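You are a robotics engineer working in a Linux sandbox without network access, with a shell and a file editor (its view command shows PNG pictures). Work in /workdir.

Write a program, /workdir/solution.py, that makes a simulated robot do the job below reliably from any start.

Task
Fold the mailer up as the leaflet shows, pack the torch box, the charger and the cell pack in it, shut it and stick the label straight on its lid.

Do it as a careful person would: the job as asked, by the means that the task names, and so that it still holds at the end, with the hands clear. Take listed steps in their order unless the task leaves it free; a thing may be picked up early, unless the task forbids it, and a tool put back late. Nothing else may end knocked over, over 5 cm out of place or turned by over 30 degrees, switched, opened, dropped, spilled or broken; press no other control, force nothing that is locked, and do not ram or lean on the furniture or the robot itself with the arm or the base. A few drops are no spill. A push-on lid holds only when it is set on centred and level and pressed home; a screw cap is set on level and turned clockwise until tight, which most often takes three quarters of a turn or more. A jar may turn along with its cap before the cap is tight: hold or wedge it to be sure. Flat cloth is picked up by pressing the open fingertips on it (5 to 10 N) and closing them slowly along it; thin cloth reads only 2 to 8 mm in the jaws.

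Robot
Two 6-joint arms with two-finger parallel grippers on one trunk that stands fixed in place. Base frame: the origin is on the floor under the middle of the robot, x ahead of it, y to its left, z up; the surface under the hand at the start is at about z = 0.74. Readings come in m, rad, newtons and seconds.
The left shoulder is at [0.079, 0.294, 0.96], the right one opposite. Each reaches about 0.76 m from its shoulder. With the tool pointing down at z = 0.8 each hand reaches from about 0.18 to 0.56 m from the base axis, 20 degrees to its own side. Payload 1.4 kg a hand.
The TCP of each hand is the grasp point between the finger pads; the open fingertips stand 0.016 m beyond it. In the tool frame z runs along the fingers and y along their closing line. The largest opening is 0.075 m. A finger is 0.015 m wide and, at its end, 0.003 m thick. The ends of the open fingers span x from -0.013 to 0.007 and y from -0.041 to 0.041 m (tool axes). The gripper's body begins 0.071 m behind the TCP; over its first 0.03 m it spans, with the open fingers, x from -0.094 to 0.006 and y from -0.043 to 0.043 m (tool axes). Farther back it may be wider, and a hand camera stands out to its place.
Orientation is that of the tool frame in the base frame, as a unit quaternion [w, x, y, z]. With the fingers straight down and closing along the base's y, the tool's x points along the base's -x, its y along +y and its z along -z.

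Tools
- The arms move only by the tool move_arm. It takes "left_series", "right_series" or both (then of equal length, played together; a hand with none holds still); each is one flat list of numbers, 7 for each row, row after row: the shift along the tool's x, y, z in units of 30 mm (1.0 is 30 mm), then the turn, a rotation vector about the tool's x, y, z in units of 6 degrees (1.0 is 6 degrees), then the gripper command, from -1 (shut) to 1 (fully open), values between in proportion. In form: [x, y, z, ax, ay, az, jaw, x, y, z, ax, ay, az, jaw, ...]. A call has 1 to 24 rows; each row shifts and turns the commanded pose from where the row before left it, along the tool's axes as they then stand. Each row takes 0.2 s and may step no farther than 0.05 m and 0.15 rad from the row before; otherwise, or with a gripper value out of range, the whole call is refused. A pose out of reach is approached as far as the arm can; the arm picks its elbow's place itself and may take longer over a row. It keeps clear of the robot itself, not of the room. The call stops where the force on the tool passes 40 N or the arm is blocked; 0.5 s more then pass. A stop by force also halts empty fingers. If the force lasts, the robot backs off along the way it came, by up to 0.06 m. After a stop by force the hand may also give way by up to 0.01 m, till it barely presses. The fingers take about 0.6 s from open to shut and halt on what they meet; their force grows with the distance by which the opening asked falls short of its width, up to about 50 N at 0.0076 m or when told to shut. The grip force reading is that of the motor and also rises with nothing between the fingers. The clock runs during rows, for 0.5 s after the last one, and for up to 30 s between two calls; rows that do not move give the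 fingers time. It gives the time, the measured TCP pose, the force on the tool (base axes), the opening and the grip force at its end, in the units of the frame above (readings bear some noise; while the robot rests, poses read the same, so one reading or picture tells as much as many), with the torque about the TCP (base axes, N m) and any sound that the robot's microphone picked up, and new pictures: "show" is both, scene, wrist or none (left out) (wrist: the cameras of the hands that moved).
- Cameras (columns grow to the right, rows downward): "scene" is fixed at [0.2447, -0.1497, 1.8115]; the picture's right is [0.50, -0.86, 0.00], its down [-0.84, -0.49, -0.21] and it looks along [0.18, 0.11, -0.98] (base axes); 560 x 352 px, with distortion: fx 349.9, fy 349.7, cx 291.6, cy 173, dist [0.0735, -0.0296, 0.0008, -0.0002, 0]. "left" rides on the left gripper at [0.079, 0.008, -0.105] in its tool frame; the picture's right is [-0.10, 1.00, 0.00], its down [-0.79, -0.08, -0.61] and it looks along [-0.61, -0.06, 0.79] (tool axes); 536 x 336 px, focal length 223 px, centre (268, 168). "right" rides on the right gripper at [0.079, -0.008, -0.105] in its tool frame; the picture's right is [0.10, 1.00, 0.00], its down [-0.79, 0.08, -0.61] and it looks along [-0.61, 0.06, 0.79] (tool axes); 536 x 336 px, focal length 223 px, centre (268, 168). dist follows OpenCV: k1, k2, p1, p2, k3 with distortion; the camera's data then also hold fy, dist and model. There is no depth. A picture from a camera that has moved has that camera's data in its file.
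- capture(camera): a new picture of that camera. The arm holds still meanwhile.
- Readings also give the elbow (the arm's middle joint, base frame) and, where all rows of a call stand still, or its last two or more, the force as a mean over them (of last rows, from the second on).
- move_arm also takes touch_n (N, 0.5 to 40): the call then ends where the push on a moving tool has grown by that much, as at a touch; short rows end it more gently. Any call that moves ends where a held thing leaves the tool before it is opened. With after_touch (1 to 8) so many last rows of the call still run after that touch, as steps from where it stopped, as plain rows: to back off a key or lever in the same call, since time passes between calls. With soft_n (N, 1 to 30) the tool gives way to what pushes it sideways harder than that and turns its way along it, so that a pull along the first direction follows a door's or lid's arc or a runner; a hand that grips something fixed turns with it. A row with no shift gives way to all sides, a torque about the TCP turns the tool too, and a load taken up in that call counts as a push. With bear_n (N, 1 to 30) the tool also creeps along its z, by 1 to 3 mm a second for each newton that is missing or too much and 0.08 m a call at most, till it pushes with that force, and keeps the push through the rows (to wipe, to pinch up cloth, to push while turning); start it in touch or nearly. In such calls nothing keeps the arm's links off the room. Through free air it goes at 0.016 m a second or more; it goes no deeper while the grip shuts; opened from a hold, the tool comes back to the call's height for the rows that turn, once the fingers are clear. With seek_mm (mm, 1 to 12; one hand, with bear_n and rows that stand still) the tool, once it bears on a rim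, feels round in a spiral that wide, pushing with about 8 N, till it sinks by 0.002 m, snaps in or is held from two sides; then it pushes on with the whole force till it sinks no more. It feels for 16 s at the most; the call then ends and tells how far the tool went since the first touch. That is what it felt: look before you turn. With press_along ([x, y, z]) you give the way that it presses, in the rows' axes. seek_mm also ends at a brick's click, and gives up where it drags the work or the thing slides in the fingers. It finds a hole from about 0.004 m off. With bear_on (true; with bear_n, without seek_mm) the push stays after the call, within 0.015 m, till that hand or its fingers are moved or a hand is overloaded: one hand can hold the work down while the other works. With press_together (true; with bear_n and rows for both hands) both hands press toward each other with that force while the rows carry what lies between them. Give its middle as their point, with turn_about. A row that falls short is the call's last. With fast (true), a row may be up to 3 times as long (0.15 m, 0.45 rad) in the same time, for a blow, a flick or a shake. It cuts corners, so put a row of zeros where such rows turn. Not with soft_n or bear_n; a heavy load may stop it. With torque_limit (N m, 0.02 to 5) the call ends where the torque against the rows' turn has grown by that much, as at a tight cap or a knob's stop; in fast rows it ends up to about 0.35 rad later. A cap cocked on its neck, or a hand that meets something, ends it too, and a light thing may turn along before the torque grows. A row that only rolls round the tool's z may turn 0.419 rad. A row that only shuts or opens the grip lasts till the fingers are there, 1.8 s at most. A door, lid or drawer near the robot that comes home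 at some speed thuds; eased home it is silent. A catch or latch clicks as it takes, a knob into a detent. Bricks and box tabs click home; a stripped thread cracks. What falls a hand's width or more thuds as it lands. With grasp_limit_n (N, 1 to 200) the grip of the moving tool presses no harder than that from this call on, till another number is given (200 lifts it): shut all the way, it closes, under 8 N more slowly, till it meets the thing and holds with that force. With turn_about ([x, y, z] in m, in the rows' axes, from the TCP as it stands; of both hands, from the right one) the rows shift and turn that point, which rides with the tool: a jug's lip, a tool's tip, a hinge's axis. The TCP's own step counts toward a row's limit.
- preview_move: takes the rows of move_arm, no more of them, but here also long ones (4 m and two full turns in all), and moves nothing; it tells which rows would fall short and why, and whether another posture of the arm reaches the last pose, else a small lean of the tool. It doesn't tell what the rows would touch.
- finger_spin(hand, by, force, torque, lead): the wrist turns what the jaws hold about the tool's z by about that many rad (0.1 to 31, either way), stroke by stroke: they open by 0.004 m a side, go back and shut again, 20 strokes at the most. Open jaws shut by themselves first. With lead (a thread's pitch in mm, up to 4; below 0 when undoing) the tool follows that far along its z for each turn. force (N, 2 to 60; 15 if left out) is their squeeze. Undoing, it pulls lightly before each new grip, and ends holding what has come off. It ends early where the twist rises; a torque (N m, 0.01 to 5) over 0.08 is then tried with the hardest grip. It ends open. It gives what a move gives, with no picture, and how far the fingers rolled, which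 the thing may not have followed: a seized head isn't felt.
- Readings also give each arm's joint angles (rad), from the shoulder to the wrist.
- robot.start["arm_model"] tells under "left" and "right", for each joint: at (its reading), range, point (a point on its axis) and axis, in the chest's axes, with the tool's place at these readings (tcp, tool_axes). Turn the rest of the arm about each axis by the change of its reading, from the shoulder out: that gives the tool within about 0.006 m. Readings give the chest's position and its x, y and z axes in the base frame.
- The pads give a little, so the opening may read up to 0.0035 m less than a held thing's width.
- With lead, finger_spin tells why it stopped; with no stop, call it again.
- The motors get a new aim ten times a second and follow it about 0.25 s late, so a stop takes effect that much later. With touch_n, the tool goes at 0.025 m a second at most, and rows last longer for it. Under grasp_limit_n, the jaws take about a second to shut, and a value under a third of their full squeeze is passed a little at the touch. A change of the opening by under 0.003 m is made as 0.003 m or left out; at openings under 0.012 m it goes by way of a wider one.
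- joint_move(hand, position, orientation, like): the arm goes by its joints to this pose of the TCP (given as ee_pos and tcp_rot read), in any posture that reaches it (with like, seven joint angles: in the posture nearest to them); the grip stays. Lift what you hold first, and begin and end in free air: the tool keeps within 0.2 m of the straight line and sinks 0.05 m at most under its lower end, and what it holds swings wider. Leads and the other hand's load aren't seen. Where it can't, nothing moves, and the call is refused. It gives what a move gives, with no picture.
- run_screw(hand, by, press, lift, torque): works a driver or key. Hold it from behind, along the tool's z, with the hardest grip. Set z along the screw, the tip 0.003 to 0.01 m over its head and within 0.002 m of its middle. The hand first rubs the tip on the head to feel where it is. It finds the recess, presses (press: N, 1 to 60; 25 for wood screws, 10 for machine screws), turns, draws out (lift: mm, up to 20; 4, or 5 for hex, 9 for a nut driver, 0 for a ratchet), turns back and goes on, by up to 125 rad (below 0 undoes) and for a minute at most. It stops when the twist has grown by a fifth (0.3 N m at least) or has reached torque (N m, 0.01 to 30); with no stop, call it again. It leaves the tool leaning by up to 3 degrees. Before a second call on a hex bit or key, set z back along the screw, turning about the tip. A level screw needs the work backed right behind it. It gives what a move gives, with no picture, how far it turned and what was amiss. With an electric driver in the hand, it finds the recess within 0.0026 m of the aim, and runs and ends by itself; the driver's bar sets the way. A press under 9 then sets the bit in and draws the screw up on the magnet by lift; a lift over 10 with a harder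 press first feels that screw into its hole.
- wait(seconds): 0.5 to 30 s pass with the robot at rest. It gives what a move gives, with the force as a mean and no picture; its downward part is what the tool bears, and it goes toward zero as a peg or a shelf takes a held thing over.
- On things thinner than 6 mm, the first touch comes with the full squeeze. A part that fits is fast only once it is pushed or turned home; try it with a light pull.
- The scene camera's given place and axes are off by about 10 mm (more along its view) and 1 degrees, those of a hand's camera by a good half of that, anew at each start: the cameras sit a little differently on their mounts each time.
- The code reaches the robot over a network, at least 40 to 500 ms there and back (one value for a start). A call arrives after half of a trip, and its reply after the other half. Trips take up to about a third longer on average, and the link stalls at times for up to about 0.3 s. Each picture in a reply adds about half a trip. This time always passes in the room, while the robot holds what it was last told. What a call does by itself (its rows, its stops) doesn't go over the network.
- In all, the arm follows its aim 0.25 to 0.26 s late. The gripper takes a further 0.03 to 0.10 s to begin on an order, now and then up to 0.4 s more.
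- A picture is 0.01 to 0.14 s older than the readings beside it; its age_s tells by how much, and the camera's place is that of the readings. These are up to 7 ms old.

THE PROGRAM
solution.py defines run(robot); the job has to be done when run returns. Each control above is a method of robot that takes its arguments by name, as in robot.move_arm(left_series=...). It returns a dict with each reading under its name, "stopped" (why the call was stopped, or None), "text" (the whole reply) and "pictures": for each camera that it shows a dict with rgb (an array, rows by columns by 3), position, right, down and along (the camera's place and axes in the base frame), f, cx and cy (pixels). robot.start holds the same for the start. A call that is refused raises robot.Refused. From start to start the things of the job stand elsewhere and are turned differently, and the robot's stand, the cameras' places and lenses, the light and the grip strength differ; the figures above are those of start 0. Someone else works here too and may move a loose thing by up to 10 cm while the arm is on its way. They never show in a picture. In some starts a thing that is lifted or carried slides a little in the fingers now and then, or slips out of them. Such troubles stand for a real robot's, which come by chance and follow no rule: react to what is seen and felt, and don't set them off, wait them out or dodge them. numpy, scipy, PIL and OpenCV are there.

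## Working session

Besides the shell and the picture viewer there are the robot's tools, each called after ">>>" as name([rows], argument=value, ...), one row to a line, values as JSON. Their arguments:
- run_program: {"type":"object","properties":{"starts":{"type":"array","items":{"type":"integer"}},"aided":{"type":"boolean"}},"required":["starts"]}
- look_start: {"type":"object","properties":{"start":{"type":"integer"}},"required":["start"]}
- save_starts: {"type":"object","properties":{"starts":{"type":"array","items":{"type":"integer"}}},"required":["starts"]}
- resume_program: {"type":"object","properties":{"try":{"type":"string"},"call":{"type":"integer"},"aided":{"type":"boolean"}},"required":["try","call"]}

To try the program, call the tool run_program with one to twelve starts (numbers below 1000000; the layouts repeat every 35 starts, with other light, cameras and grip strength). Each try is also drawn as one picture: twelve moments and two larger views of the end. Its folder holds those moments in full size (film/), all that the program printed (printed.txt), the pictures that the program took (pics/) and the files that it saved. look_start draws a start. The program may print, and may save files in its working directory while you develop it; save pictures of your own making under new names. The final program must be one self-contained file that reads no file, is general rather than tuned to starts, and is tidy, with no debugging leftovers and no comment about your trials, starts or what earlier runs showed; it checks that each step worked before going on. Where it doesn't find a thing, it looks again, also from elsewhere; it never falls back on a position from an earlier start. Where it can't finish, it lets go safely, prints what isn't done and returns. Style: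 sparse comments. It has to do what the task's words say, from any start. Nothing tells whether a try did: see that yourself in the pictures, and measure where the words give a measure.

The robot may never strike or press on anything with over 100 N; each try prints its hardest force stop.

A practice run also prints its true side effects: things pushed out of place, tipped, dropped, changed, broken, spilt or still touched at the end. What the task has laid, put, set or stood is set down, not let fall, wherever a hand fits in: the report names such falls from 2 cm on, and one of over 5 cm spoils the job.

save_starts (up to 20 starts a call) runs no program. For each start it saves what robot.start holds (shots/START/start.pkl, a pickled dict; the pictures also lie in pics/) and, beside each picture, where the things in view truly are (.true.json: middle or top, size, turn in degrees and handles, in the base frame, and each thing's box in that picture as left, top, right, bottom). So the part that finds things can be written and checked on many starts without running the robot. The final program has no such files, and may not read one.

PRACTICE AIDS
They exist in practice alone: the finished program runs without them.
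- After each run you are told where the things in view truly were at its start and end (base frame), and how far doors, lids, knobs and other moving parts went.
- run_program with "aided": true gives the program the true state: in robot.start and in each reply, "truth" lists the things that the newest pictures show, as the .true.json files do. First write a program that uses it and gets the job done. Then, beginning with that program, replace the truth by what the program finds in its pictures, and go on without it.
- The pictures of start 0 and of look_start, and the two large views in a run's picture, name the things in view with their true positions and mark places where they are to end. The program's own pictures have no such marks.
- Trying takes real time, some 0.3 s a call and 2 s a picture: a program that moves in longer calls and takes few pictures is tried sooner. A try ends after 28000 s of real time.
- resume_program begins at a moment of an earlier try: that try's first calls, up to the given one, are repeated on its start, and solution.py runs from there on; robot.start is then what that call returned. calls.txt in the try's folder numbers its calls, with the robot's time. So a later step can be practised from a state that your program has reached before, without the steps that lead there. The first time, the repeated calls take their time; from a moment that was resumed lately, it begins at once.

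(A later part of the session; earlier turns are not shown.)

```bash
cd /workdir; ls; wc -l *.py
```

```text
cam.py
card.py
clr.py
crop.py
dev.py
dry.py
geo.py
job.py
lib.py
m1.py
m2.py
m3.py
mk.sh
mont.py
old
outl.py
pb.py
pics
res.py
resume.py
runs
shots
solution.py
start0
stats.py
t1.py
t2.py
t3.py
t4.py
v
world.py
xl.py
     8 cam.py
    64 card.py
    15 clr.py
     9 crop.py
    19 dev.py
    49 dry.py
    16 geo.py
   434 job.py
   226 lib.py
     4 m1.py
     6 m2.py
    26 m3.py
    14 mont.py
    45 outl.py
    17 pb.py
     6 res.py
     2 resume.py
   914 solution.py
    20 stats.py
    13 t1.py
    20 t2.py
    14 t3.py
    13 t4.py
    90 world.py
    74 xl.py
  2118 total
```

```bash
cd /workdir; cat lib.py card.py world.py xl.py
```

```text
import numpy as np
import cv2
from scipy.spatial.transform import Rotation as Rot
from scipy.optimize import least_squares

HANDS = ('left', 'right')
SIDE = {'left': 1, 'right': -1}
DOWN = np.diag([-1., 1., -1.])
EX, EY, EZ = np.eye(3)
rad, deg = np.radians, np.degrees
norm = np.linalg.norm


def vec(*a):
    return np.array(a, float)


def unit(v):
    return np.asarray(v, float) / norm(v)


def rot(v):
    return cv2.Rodrigues(np.asarray(v, float))[0]


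def rotvec(R):
    return Rot.from_matrix(R).as_rotvec()


def frame(p, R=np.eye(3)):
    T = np.eye(4)
    T[:3, :3], T[:3, 3] = R, p
    return T


def inv(T):
    return frame(-T[:3, :3].T @ T[:3, 3], T[:3, :3].T)


def apply(T, pts):
    return np.asarray(pts, float) @ T[:3, :3].T + T[:3, 3]


def blend(A, B, s):
    return frame(A[:3, 3] + s * (B[:3, 3] - A[:3, 3]), A[:3, :3] @ rot(s * rotvec(A[:3, :3].T @ B[:3, :3])))


def spread(A, B):
    """How far a hand's corners lie apart in two poses."""
    corners = vec([0, 0, 0.016], [-0.09, 0, -0.08], [0.09, 0, -0.12])
    return norm(apply(A, corners) - apply(B, corners), axis=1).max()


def wrap(a):
    return (a + np.pi) % (2 * np.pi) - np.pi


# Arm geometry; joints are (azimuth, shoulder, elbow, wrist pitch, wrist yaw, roll).
UPPER, FORE, FORE_TILT, WRIST = 0.264, np.hypot(0.245, 0.06), np.arctan2(0.06, 0.245), 0.074
HAND = vec(0.044, 0, 0.1663)
TOOL0 = vec([0, 0, 1], [0, 1, 0], [-1, 0, 0])
Q_LO = vec(-2.5, -1.535, 0.30, -1.535, -1.535, -2.059)
Q_HI = vec(2.5, 2.059, 3.054, 1.535, 1.535, 2.059)


def shoulder(hand):
    return vec(0.06, 0.3 * SIDE[hand], 0.96)


def links(hand, q):
    """Elbow, wrist pitch point, wrist centre and tool frame."""
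    A = rot(EZ * q[0])
    a = q[1] + q[2] - np.pi / 2
    elbow = shoulder(hand) + A @ vec(0.02 + UPPER * np.sin(q[1]), 0, UPPER * np.cos(q[1]))
    pitch = elbow + A @ vec(np.cos(a - FORE_TILT), 0, -np.sin(a - FORE_TILT)) * FORE
    R = A @ rot(EY * (a + q[3]))
    centre = pitch + R[:, 0] * WRIST
    R = R @ rot(EZ * q[4]) @ rot(EX * q[5]) @ TOOL0
    return elbow, pitch, centre, frame(centre + R @ HAND, R)


def fk(hand, q):
    return links(hand, q)[3]


def ik(hand, T):
    """Joint angles and their least margin to a limit (below 0: out of reach)."""
    R = T[:3, :3]
    w = T[:3, 3] - R @ HAND - shoulder(hand)
    az = np.arctan2(w[1], w[0])
    M = rot(-EZ * az) @ R @ TOOL0.T
    yaw = np.arcsin(np.clip(M[1, 0], -1, 1))
    pitch = np.arctan2(-M[2, 0], M[0, 0])
    roll = np.arctan2(-M[1, 2], M[1, 1])
    x = np.hypot(w[0], w[1]) - 0.02 - WRIST * np.cos(pitch)
    z = w[2] + WRIST * np.sin(pitch)
    d = np.hypot(x, z)
    c = (d * d - UPPER ** 2 - FORE ** 2) / (2 * UPPER * FORE)
    bend = np.arccos(np.clip(c, -1, 1))
    q1 = np.arctan2(x, z) - np.arctan2(FORE * np.sin(bend), UPPER + FORE * np.cos(bend))
    q2 = bend + FORE_TILT
    q = vec(az, q1, q2, wrap(pitch - (q1 + q2 - np.pi / 2)), yaw, roll)
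    margin = min((q - Q_LO).min(), (Q_HI - q).min())
    return q, min(margin, 6 * (UPPER + FORE - d))


STIFF = vec(80, 80, 80, 10, 10, 10)


def forcing(hand, T, force, point):
    """The command under which the soft arm rests at T while `point` (tool frame) pushes with `force`."""
    q = ik(hand, T)[0]
    J = np.array([apply(fk(hand, q + d), point) - apply(fk(hand, q), point) for d in np.eye(6) * 1e-4]) / 1e-4
    return fk(hand, q + J @ force / STIFF) @ inv(fk(hand, q)) @ T


# Balls (x, y, z, radius) that fill the hand and a shut finger, in the tool frame, and the wrist, about its centre.
HAND_BALLS = vec([-10, 32, -82, 15], [-10, 0, -84, 15], [-10, -32, -82, 15], [-86, 33, -80, 13], [-86, 0, -82, 13],
                 [-86, -33, -80, 13], [-48, 0, -98, 33], [-44, 0, -135, 35], [90, 0, -127, 15], [56, 0, -104, 14]) / 1000
FINGER_BALLS = vec([4, 2, 13, 3], [-9, 2, 13, 3], [1, 4, 0, 5], [-22, 4, 0, 4], [0, 6, -16, 7], [-19, 6, -16, 6],
                   [-37, 5, -16, 5], [-3, 9, -35, 9], [-28, 8, -35, 8], [-52, 7, -35, 7], [-6, 12, -58, 12],
                   [-38, 11, -58, 11], [-70, 10, -58, 10]) / 1000
WRIST_BALLS = vec([0, 0, 13, 33], [0, 0, 45, 33], [4, 0, 76, 32], [-22, 0, 72, 32], [-71, 0, 7, 49]) / 1000


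def placed(T, balls):
    return np.c_[apply(T, balls[:, :3]), balls[:, 3]]


def body(hand, T, jaw=0):
    """The balls that fill an arm."""
    q = ik(hand, T)[0]
    elbow, pitch, centre, _ = links(hand, q)
    W = frame(centre, rot(EZ * q[0]) @ rot(EY * (q[1] + q[2] + q[3] - np.pi / 2)))
    finger = FINGER_BALLS + [0, jaw / 2, 0, 0]
    fore = [[*(pitch + s * (elbow - pitch)), 0.035] for s in (0.25, 0.5, 0.75, 1)]
    return np.vstack([placed(T, np.vstack([finger, finger * [1, -1, 1, 1], HAND_BALLS])), placed(W, WRIST_BALLS), fore])


def gap(a, b):
    return (norm(a[..., None, :3] - b[:, :3], axis=-1) - a[..., 3:] - b[:, 3]).min(axis=(-2, -1))


def trunk_gap(T):
    """Room left between a hand and the robot's platform."""
    body, camera = apply(T, [[-0.044, 0, -0.075], [0.079, 0, -0.105]])
    return min(max(body[0] - 0.225, body[2] - 0.97, abs(body[1]) - 0.49), max(camera[0] - 0.2, camera[2] - 0.86))


class Rig:
    """Tracks the commanded poses and turns paths into rows."""

    def __init__(self, robot):
        self.robot = robot
        self.last = robot.start
        self.cmd = {h: self.pose(h) for h in HANDS}
        self.jaw = {h: self.width(h) for h in HANDS}
        self.clicks = 0

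    def note(self, reply):
        self.last = reply
        self.clicks += sum(line.count('click') for line in reply['text'].splitlines() if 'heard' in line)
        return reply

    def wait(self, seconds):
        return self.note(self.robot.wait(seconds=seconds))

    def pose(self, hand, reply=None):
        r = reply or self.last
        w, x, y, z = r[hand + '_tcp_rot']
        return frame(r[hand + '_ee_pos'], Rot.from_quat([x, y, z, w]).as_matrix())

    def width(self, hand):
        return self.last[hand + '_width']

    def force(self, hand):
        return np.array(self.last[hand + '_ft_force'])

    def play(self, paths, show=None, tries=2, **options):
        """paths: hand -> equally long lists of (pose, opening)."""
        n = len(next(iter(paths.values())))
        size = int(np.ceil(n / np.ceil(n / 24)))
        for i in range(0, n, size):
            call = dict(options)
            for hand, path in paths.items():
                rows, T = [], self.cmd[hand]
                for U, jaw in path[i:i + size]:
                    D = inv(T) @ U
                    rows += [*(D[:3, 3] / 0.03), *(deg(rotvec(D[:3, :3])) / 6), np.clip(jaw / 0.0375 - 1, -1, 1)]
                    T = U
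                call[hand + '_series'] = [float(v) for v in rows]
                self.cmd[hand], self.jaw[hand] = T, jaw
            if show and i + size >= n:
                call['show'] = show
            self.note(self.robot.move_arm(**call))
            if self.last['stopped']:
                self.cmd = {h: self.pose(h) for h in HANDS}
                break
            if 'short by' in self.last['text']:
                off = sum(np.array([spread(T, self.pose(h)) for T, _ in path[i:i + size]]) for h, path in paths.items())
                done = i + len(off) - int(np.argmin(off[::-1]))
                for hand, path in paths.items():
                    self.cmd[hand], self.jaw[hand] = path[done - 1]
                if done < n and tries:
                    return self.play({h: path[done:] for h, path in paths.items()}, show, tries - 1, **options)
                break
        return self.last

    def move(self, step=0.03, turn=0.12, rest=0, show=None, left=None, right=None, **options):
        """Straight legs through waypoints, each a pose or (pose, opening); two hands keep in step."""
        ways = {h: w if isinstance(w, list) else [w] for h, w in (('left', left), ('right', right)) if w is not None}
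        now = {h: (self.cmd[h], self.jaw[h]) for h in ways}
        paths = {h: [] for h in ways}
        for k in range(max(map(len, ways.values()))):
            goal, n = {}, 1
            for h, w in ways.items():
                g = w[min(k, len(w) - 1)]
                goal[h] = g if isinstance(g, tuple) else (g, now[h][1])
                D = inv(now[h][0]) @ goal[h][0]
                n = max(n, int(np.ceil(max(norm(D[:3, 3]) / step, norm(rotvec(D[:3, :3])) / turn))))
            for h in ways:
                paths[h] += [(blend(now[h][0], goal[h][0], (i + 1) / n), goal[h][1]) for i in range(n)]
            now = goal
        for h in ways:
            paths[h] += [now[h]] * rest
        return self.play(paths, show, **options)


# The mailer: panel -> (parent, hinge point, way out from the hinge, outline), flat, in mm; u is right, v toward the lid.
def box(u0, u1, v0, v1):
    return [(u0, v0), (u1, v0), (u1, v1), (u0, v1)]


def blank():
    panels = {'floor': (None, (0, 0), (0, 1), box(-98.3, 98.3, -61.5, 61.5)),
              'F': ('floor', (0, -61.5), (0, -1), box(-95, 95, -123.5, -61.5)),
              'B': ('floor', (0, 61.5), (0, 1), box(-95, 95, 61.5, 124.2)),
              'lid': ('B', (0, 124.2), (0, 1), box(-87, 87, 124.2, 244)),
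              'tuck': ('lid', (0, 244), (0, 1), [(82, 244), (82, 283), (76, 295), (64, 302),
                                                 (-64, 302), (-76, 295), (-82, 283), (-82, 244)])}
    ear = vec([95, 65], [148, 65], [151, 68], [151, 107], [127, 120.5], [95, 123])
    wing = vec([87, 127], [100, 131], [112, 140], [125, 156], [140, 179], [140, 221], [87, 239])
    for s, n in ((-1, 'L'), (1, 'R')):
        for name, parent, outline in ((n + 'o', 'floor', box(98.3, 161.4, -62.5, 62.5)),
                                      (n + 't', n + 'o', box(161.4, 168.1, -60, 60)),
                                      (n + 'i', n + 't', [(168.1, -59), (228.5, -56.5), (228.5, 56.5), (168.1, 59)]),
                                      (f'e{n}B', 'B', ear), (f'e{n}F', 'F', ear * [1, -1]), ('w' + n, 'lid', wing)):
            outline = np.array(outline, float)
            panels[name] = (parent, (s * outline[0, 0], 0), (s, 0), outline * [s, 1])
    return {k: (p, vec(*h, 1.5) / 1000, np.cross(vec(*d, 0), EZ), np.c_[o, np.full(len(o), 1.5)] / 1000)
            for k, (p, h, d, o) in panels.items()}


PANELS = blank()


def about(point, turn):
    R = rot(turn)
    return frame(point - R @ point, R)


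def fold(angles):
    """Each panel's motion from the flat blank, for hinge angles in degrees."""
    out = {None: np.eye(4)}
    for name, (parent, point, axis, _) in PANELS.items():
        out[name] = out[parent] @ about(point, axis * rad(angles.get(name, 0)))
    del out[None]
    return out


OUTLINES = np.array([np.resize(o[:, :2], (len(o), 2))[np.linspace(0, len(o) - 0.01, 8).astype(int)] for *_, o in PANELS.values()])


def card_gap(balls, M, angles):
    """The room between each ball and each panel."""
    back = np.array([inv(M @ T) for T in fold(angles).values()])
    p = np.einsum('kij,...j->...ki', back[:, :3, :3], balls[..., :3]) + back[:, :3, 3]
    edge = np.roll(OUTLINES, -1, 1) - OUTLINES
    d = p[..., None, :2] - OUTLINES
    along = np.clip((d * edge).sum(-1) / ((edge * edge).sum(-1) + 1e-12), 0, 1)
    side = edge[..., 0] * d[..., 1] - edge[..., 1] * d[..., 0]
    outside = (side > 0).any(-1) & (side < 0).any(-1)
    beside = norm(d - along[..., None] * edge, axis=-1).min(-1) * outside
    return np.hypot(beside, p[..., 2] - 0.0015) - 0.0015 - balls[..., 3:]


def block_gap(balls, P, size):
    """The room between each ball and a block that stands at P."""
    p = np.abs(apply(inv(P), balls[..., :3]) - EZ * size[2] / 2) - np.array(size) / 2
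    return norm(np.maximum(p, 0), axis=-1) - balls[..., 3]


OTHER = {'left': 'right', 'right': 'left'}
SIZE = {'torch box': (0.04, 0.072, 0.026), 'charger': (0.032, 0.08, 0.022), 'cell pack': (0.036, 0.052, 0.024),
        'feeder': (0.12, 0.142, 0.078)}
TABLE = 0.74


def reach(hand, T):
    return min(trunk_gap(T), ik(hand, T)[1] / 5)


class Stuck(Exception):
    pass


class Room(Rig):
    """Knows where things are, and leads the arms round them."""

    def __init__(self, robot):
        super().__init__(robot)
        self.M, self.angle, self.things = None, {}, {}
        self.load = {h: np.zeros((0, 4)) for h in HANDS}

    def arm(self, hand, T, jaw):
        return np.vstack([body(hand, T, jaw), placed(T, self.load[hand])])

    def room(self, hand, poses, jaw):
        """For each pose, the least room between the arm and anything else."""
        balls = np.array([self.arm(hand, T, jaw) for T in poses])
        mate = OTHER[hand]
        gaps = [gap(balls, self.arm(mate, self.cmd[mate], self.jaw[mate])),
                (balls[..., 2] - balls[..., 3]).min(-1) - TABLE - 0.005]
        if self.M is not None:
            gaps.append(card_gap(balls[:, :-3], self.M, self.angle).min(axis=(1, 2)))
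        gaps += [block_gap(balls, P, SIZE[name]).min(-1) for name, P in self.things.items()]
        return np.min(gaps, axis=0)

    def route(self, hand, goal, jaw, margin=0.025):
        """Poses that lead to the goal, and by how much they miss the margin."""
        start = self.cmd[hand]
        ends = self.room(hand, [start, goal], jaw)
        out = EY * SIDE[hand]

        def lay(stops):
            q = [ik(hand, T)[0] for T in stops]
            path = []
            for a, b, T in zip(q, q[1:], stops[1:]):
                n = int(np.abs(b - a).max() / 0.09) + 1
                path += [fk(hand, a + (b - a) * i / n) for i in range(1, n)] + [T]
            return path

        def shortfall(path):
            room = self.room(hand, path, jaw)
            away = [[spread(T, E) for T in path] for E in (start, goal)]
            need = np.minimum(margin, (ends[:, None] + 0.2 * np.array(away)).min(0) - 0.003)
            return max(0, (need - room).max(), (min(0.004, reach(hand, goal)) - min(reach(hand, T) for T in path)) * 3)

        lifts = [vec(-x, 0, z) + out * y for x in (0, 0.05) for y in (0, 0.08, 0.16) for z in (0, 0.05, 0.11)][1:]
        off = lambda T: [frame(d) @ T for d in lifts] + [T @ frame(-EZ * 0.07)]
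        rest = [aside(hand, z) for z in (0.88, 0.95)]
        leave, come = ([[]] + [[T] for T in off(E) if reach(hand, T) > 0.005 and self.room(hand, [T], jaw)[0] > min(margin, e + 0.008)]
                       for E, e in zip((start, goal), ends))
        ways = [[start, *a, *m, *b, goal] for a in leave for b in come for m in [[]] + [[T] for T in rest]]
        q = {id(T): ik(hand, T)[0] for way in ways for T in way}
        ways.sort(key=lambda way: sum(norm((q[id(a)] - q[id(b)]) * [2, 2, 2, 1, 1, 0.5]) for a, b in zip(way, way[1:])))
        best = (np.inf, None)
        for way in ways[:12] + ways[12::max(1, len(ways) // 70)]:
            path = lay(way)
            best = min(best, (shortfall(path), path), key=lambda b: b[0])
            if best[0] == 0:
                break
        return best

    def travel(self, jaw=None, show=None, **goals):
        """Through free air to the goals, one arm after the other."""
        jaws = {h: self.jaw[h] if jaw is None else jaw[h] if isinstance(jaw, dict) else jaw for h in goals}
        order = sorted(goals, key=lambda h: -self.room(h, [goals[h]], jaws[h])[0])
        if len(order) == 2 and gap(self.arm(order[0], goals[order[0]], 0), self.arm(order[1], self.cmd[order[1]], 0)) < 0.02:
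            self.travel(**{order[1]: aside(order[1])})
        for hand in order:
            miss, path = self.route(hand, goals[hand], max(jaws[hand], self.jaw[hand]))
            if miss > 0.002:
                print('ROUTE', hand, 'misses by %.3f' % miss)
            self.move(step=0.04, turn=0.14, show=show if hand == order[-1] else None, **{hand: [(T, jaws[hand]) for T in path]})
        return self.last


def aside(hand, z=0.93):
    return frame([0.31, 0.34 * SIDE[hand], z], DOWN)


TIP = vec(0.003, 0, 0.016)
np.set_printoptions(precision=4,suppress=True,linewidth=170)
def aim(az,tilt,roll=0): return rot(EZ*rad(az))@rot(-EY*rad(tilt))@DOWN@rot(EZ*rad(roll))
def tipat(p,R,tip=TIP): return frame(np.array(p)-R@tip,R)
def truth(r): return {t['name']:t for t in (r['truth']['things'] if isinstance(r['truth'],dict) else r['truth'])}
SHORT={'left inner wall':'Li','left wall top':'Lt','left outer wall':'Lo','right inner wall':'Ri','right wall top':'Rt','right outer wall':'Ro','front wall':'F','back wall':'B','lid':'lid','tuck flap':'tuck','left front ear':'eLF','right front ear':'eRF','left back ear':'eLB','right back ear':'eRB','left lid wing':'wL','right lid wing':'wR'}
def angles(r):
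    t=truth(r); s=' '.join(f"{v}={t['mailer '+k]['now']:.0f}" for k,v in SHORT.items() if 'mailer '+k in t and abs(t['mailer '+k]['now'])>.5)
    if 'mailer' in t: s+=' |%.0f %.0f %.0f y%.0f t%.0f'%(*(np.array(t['mailer']['centre'])*1000),t['mailer']['yaw'],t['mailer']['tilt'])
    return s
def trueM(r):
    t=truth(r)['mailer']; return frame([*t['centre'][:2],.74],rot(EZ*rad(t['yaw'])))
def log(g,h,M,tag=''):
    T=g.pose(h); print(tag,h[0],'%.0f %.0f %.1f'%tuple(apply(inv(M)@T,TIP)*1000),'c %.0f %.0f %.0f'%tuple(apply(inv(M)@g.cmd[h],TIP)*1000),'F %.0f %.0f %.0f'%tuple(M[:3,:3].T@g.force(h)),angles(g.last) if 'truth' in g.last else '')

def ori(back, lean_back=0, lean_side=0):
    """Fingers down, slanted side toward azimuth `back` (deg, mailer frame: 0=+u, 90=+v); leaning away from it by lean_back; tip swung to the left of it by lean_side."""
    return rot(EZ*rad(back))@rot(EX*rad(lean_side))@rot(-EY*rad(lean_back))@DOWN
def mk(M):
    def at(u,v,z,R,tip=TIP): return M@tipat(vec(u,v,z)/1000,R,tip)
    return at
def margins(h,ws):
    return round(min(ik(h,w[0] if isinstance(w,tuple) else w)[1] for w in ws),2)
def slide(g,M,G):
    a=wrap(np.arctan2(G[1,0],G[0,0])-np.arctan2(M[1,0],M[0,0]))
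    d=M[:3,:3].T@rot(-EZ*a/2)@EY
    P={h:vec(0,.01,0)+SIDE[h]*.09*d for h in HANDS}
    R={'left':aim(-20,10),'right':aim(20,10)}
    W=lambda Q,z,k=1:{h:tipat(apply(Q,P[h]*k+EZ*z),R[h]) for h in HANDS}
    g.travel(jaw=0,**W(M,.05))
    g.move(**W(M,.012),step=.015); g.move(**W(M,-.008),step=.005)
    off={h:apply(inv(M)@g.pose(h),TIP)-P[h] for h in HANDS}
    g.move(**{h:[W(blend(M,G,s),-.008,1.05)[h] for s in (.25,.5,.75,1)] for h in HANDS},step=.01,rest=1)
    for i in range(2):
        e={h:(apply(G,P[h]+off[h])-apply(g.pose(h),TIP))*[1,1,0] for h in HANDS}
        g.move(**{h:frame(e[h])@g.cmd[h] for h in HANDS},step=.005,rest=1)
    g.move(**{h:frame(EZ*.003)@g.pose(h) for h in HANDS},step=.01)
    g.move(**W(G,.1),show='both')
_play=Rig.play
def play(self,paths,show=None,*a,**o):
    r=_play(self,paths,show,*a,**o)
    t=[l for l in r['text'].split('\n') if any(k in l for k in ('stopped','reach','sound','heard'))]
    if t: print('   !',' / '.join(t)[:230].replace('out of reach, approached as far as the arm can',''))
    return r
Rig.play=play
def tipz(g,h,M,tp=TIP): return apply(inv(M)@g.pose(h),tp)[2]*1000
def mkf(M):
    at=mk(M)
    def fat(h,u,v,z,R,F,tip=TIP): return forcing(h,at(u,v,z,R,tip),M[:3,:3]@vec(*F),tip)
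    return at,fat
LONG={v:k for k,v in SHORT.items()}
def ang(g,k):
    t=truth(g.last)
    if 'mailer '+LONG[k] not in t:
        for c in ('scene','left','right'):
            t=truth(g.robot.capture(camera=c))
            if 'mailer '+LONG[k] in t: break
    return t.get('mailer '+LONG[k],{'now':np.nan})['now']
import pickle
CMDS=[]; RESUME=None
_play2=Rig.play
def play2(self,*a,**o):
    r=_play2(self,*a,**o)
    CMDS.append((r['time'],{h:self.cmd[h].tolist() for h in HANDS},dict(self.jaw)))
    if r['time']: pickle.dump(CMDS,open('cmds.pkl','wb'))
    return r
Rig.play=play2
_init=Rig.__init__
def init(self,robot):
    _init(self,robot)
    if RESUME and robot.start['time']: self.cmd={h:np.array(RESUME[0][h]) for h in HANDS}; self.jaw=dict(RESUME[1])
Rig.__init__=init
```

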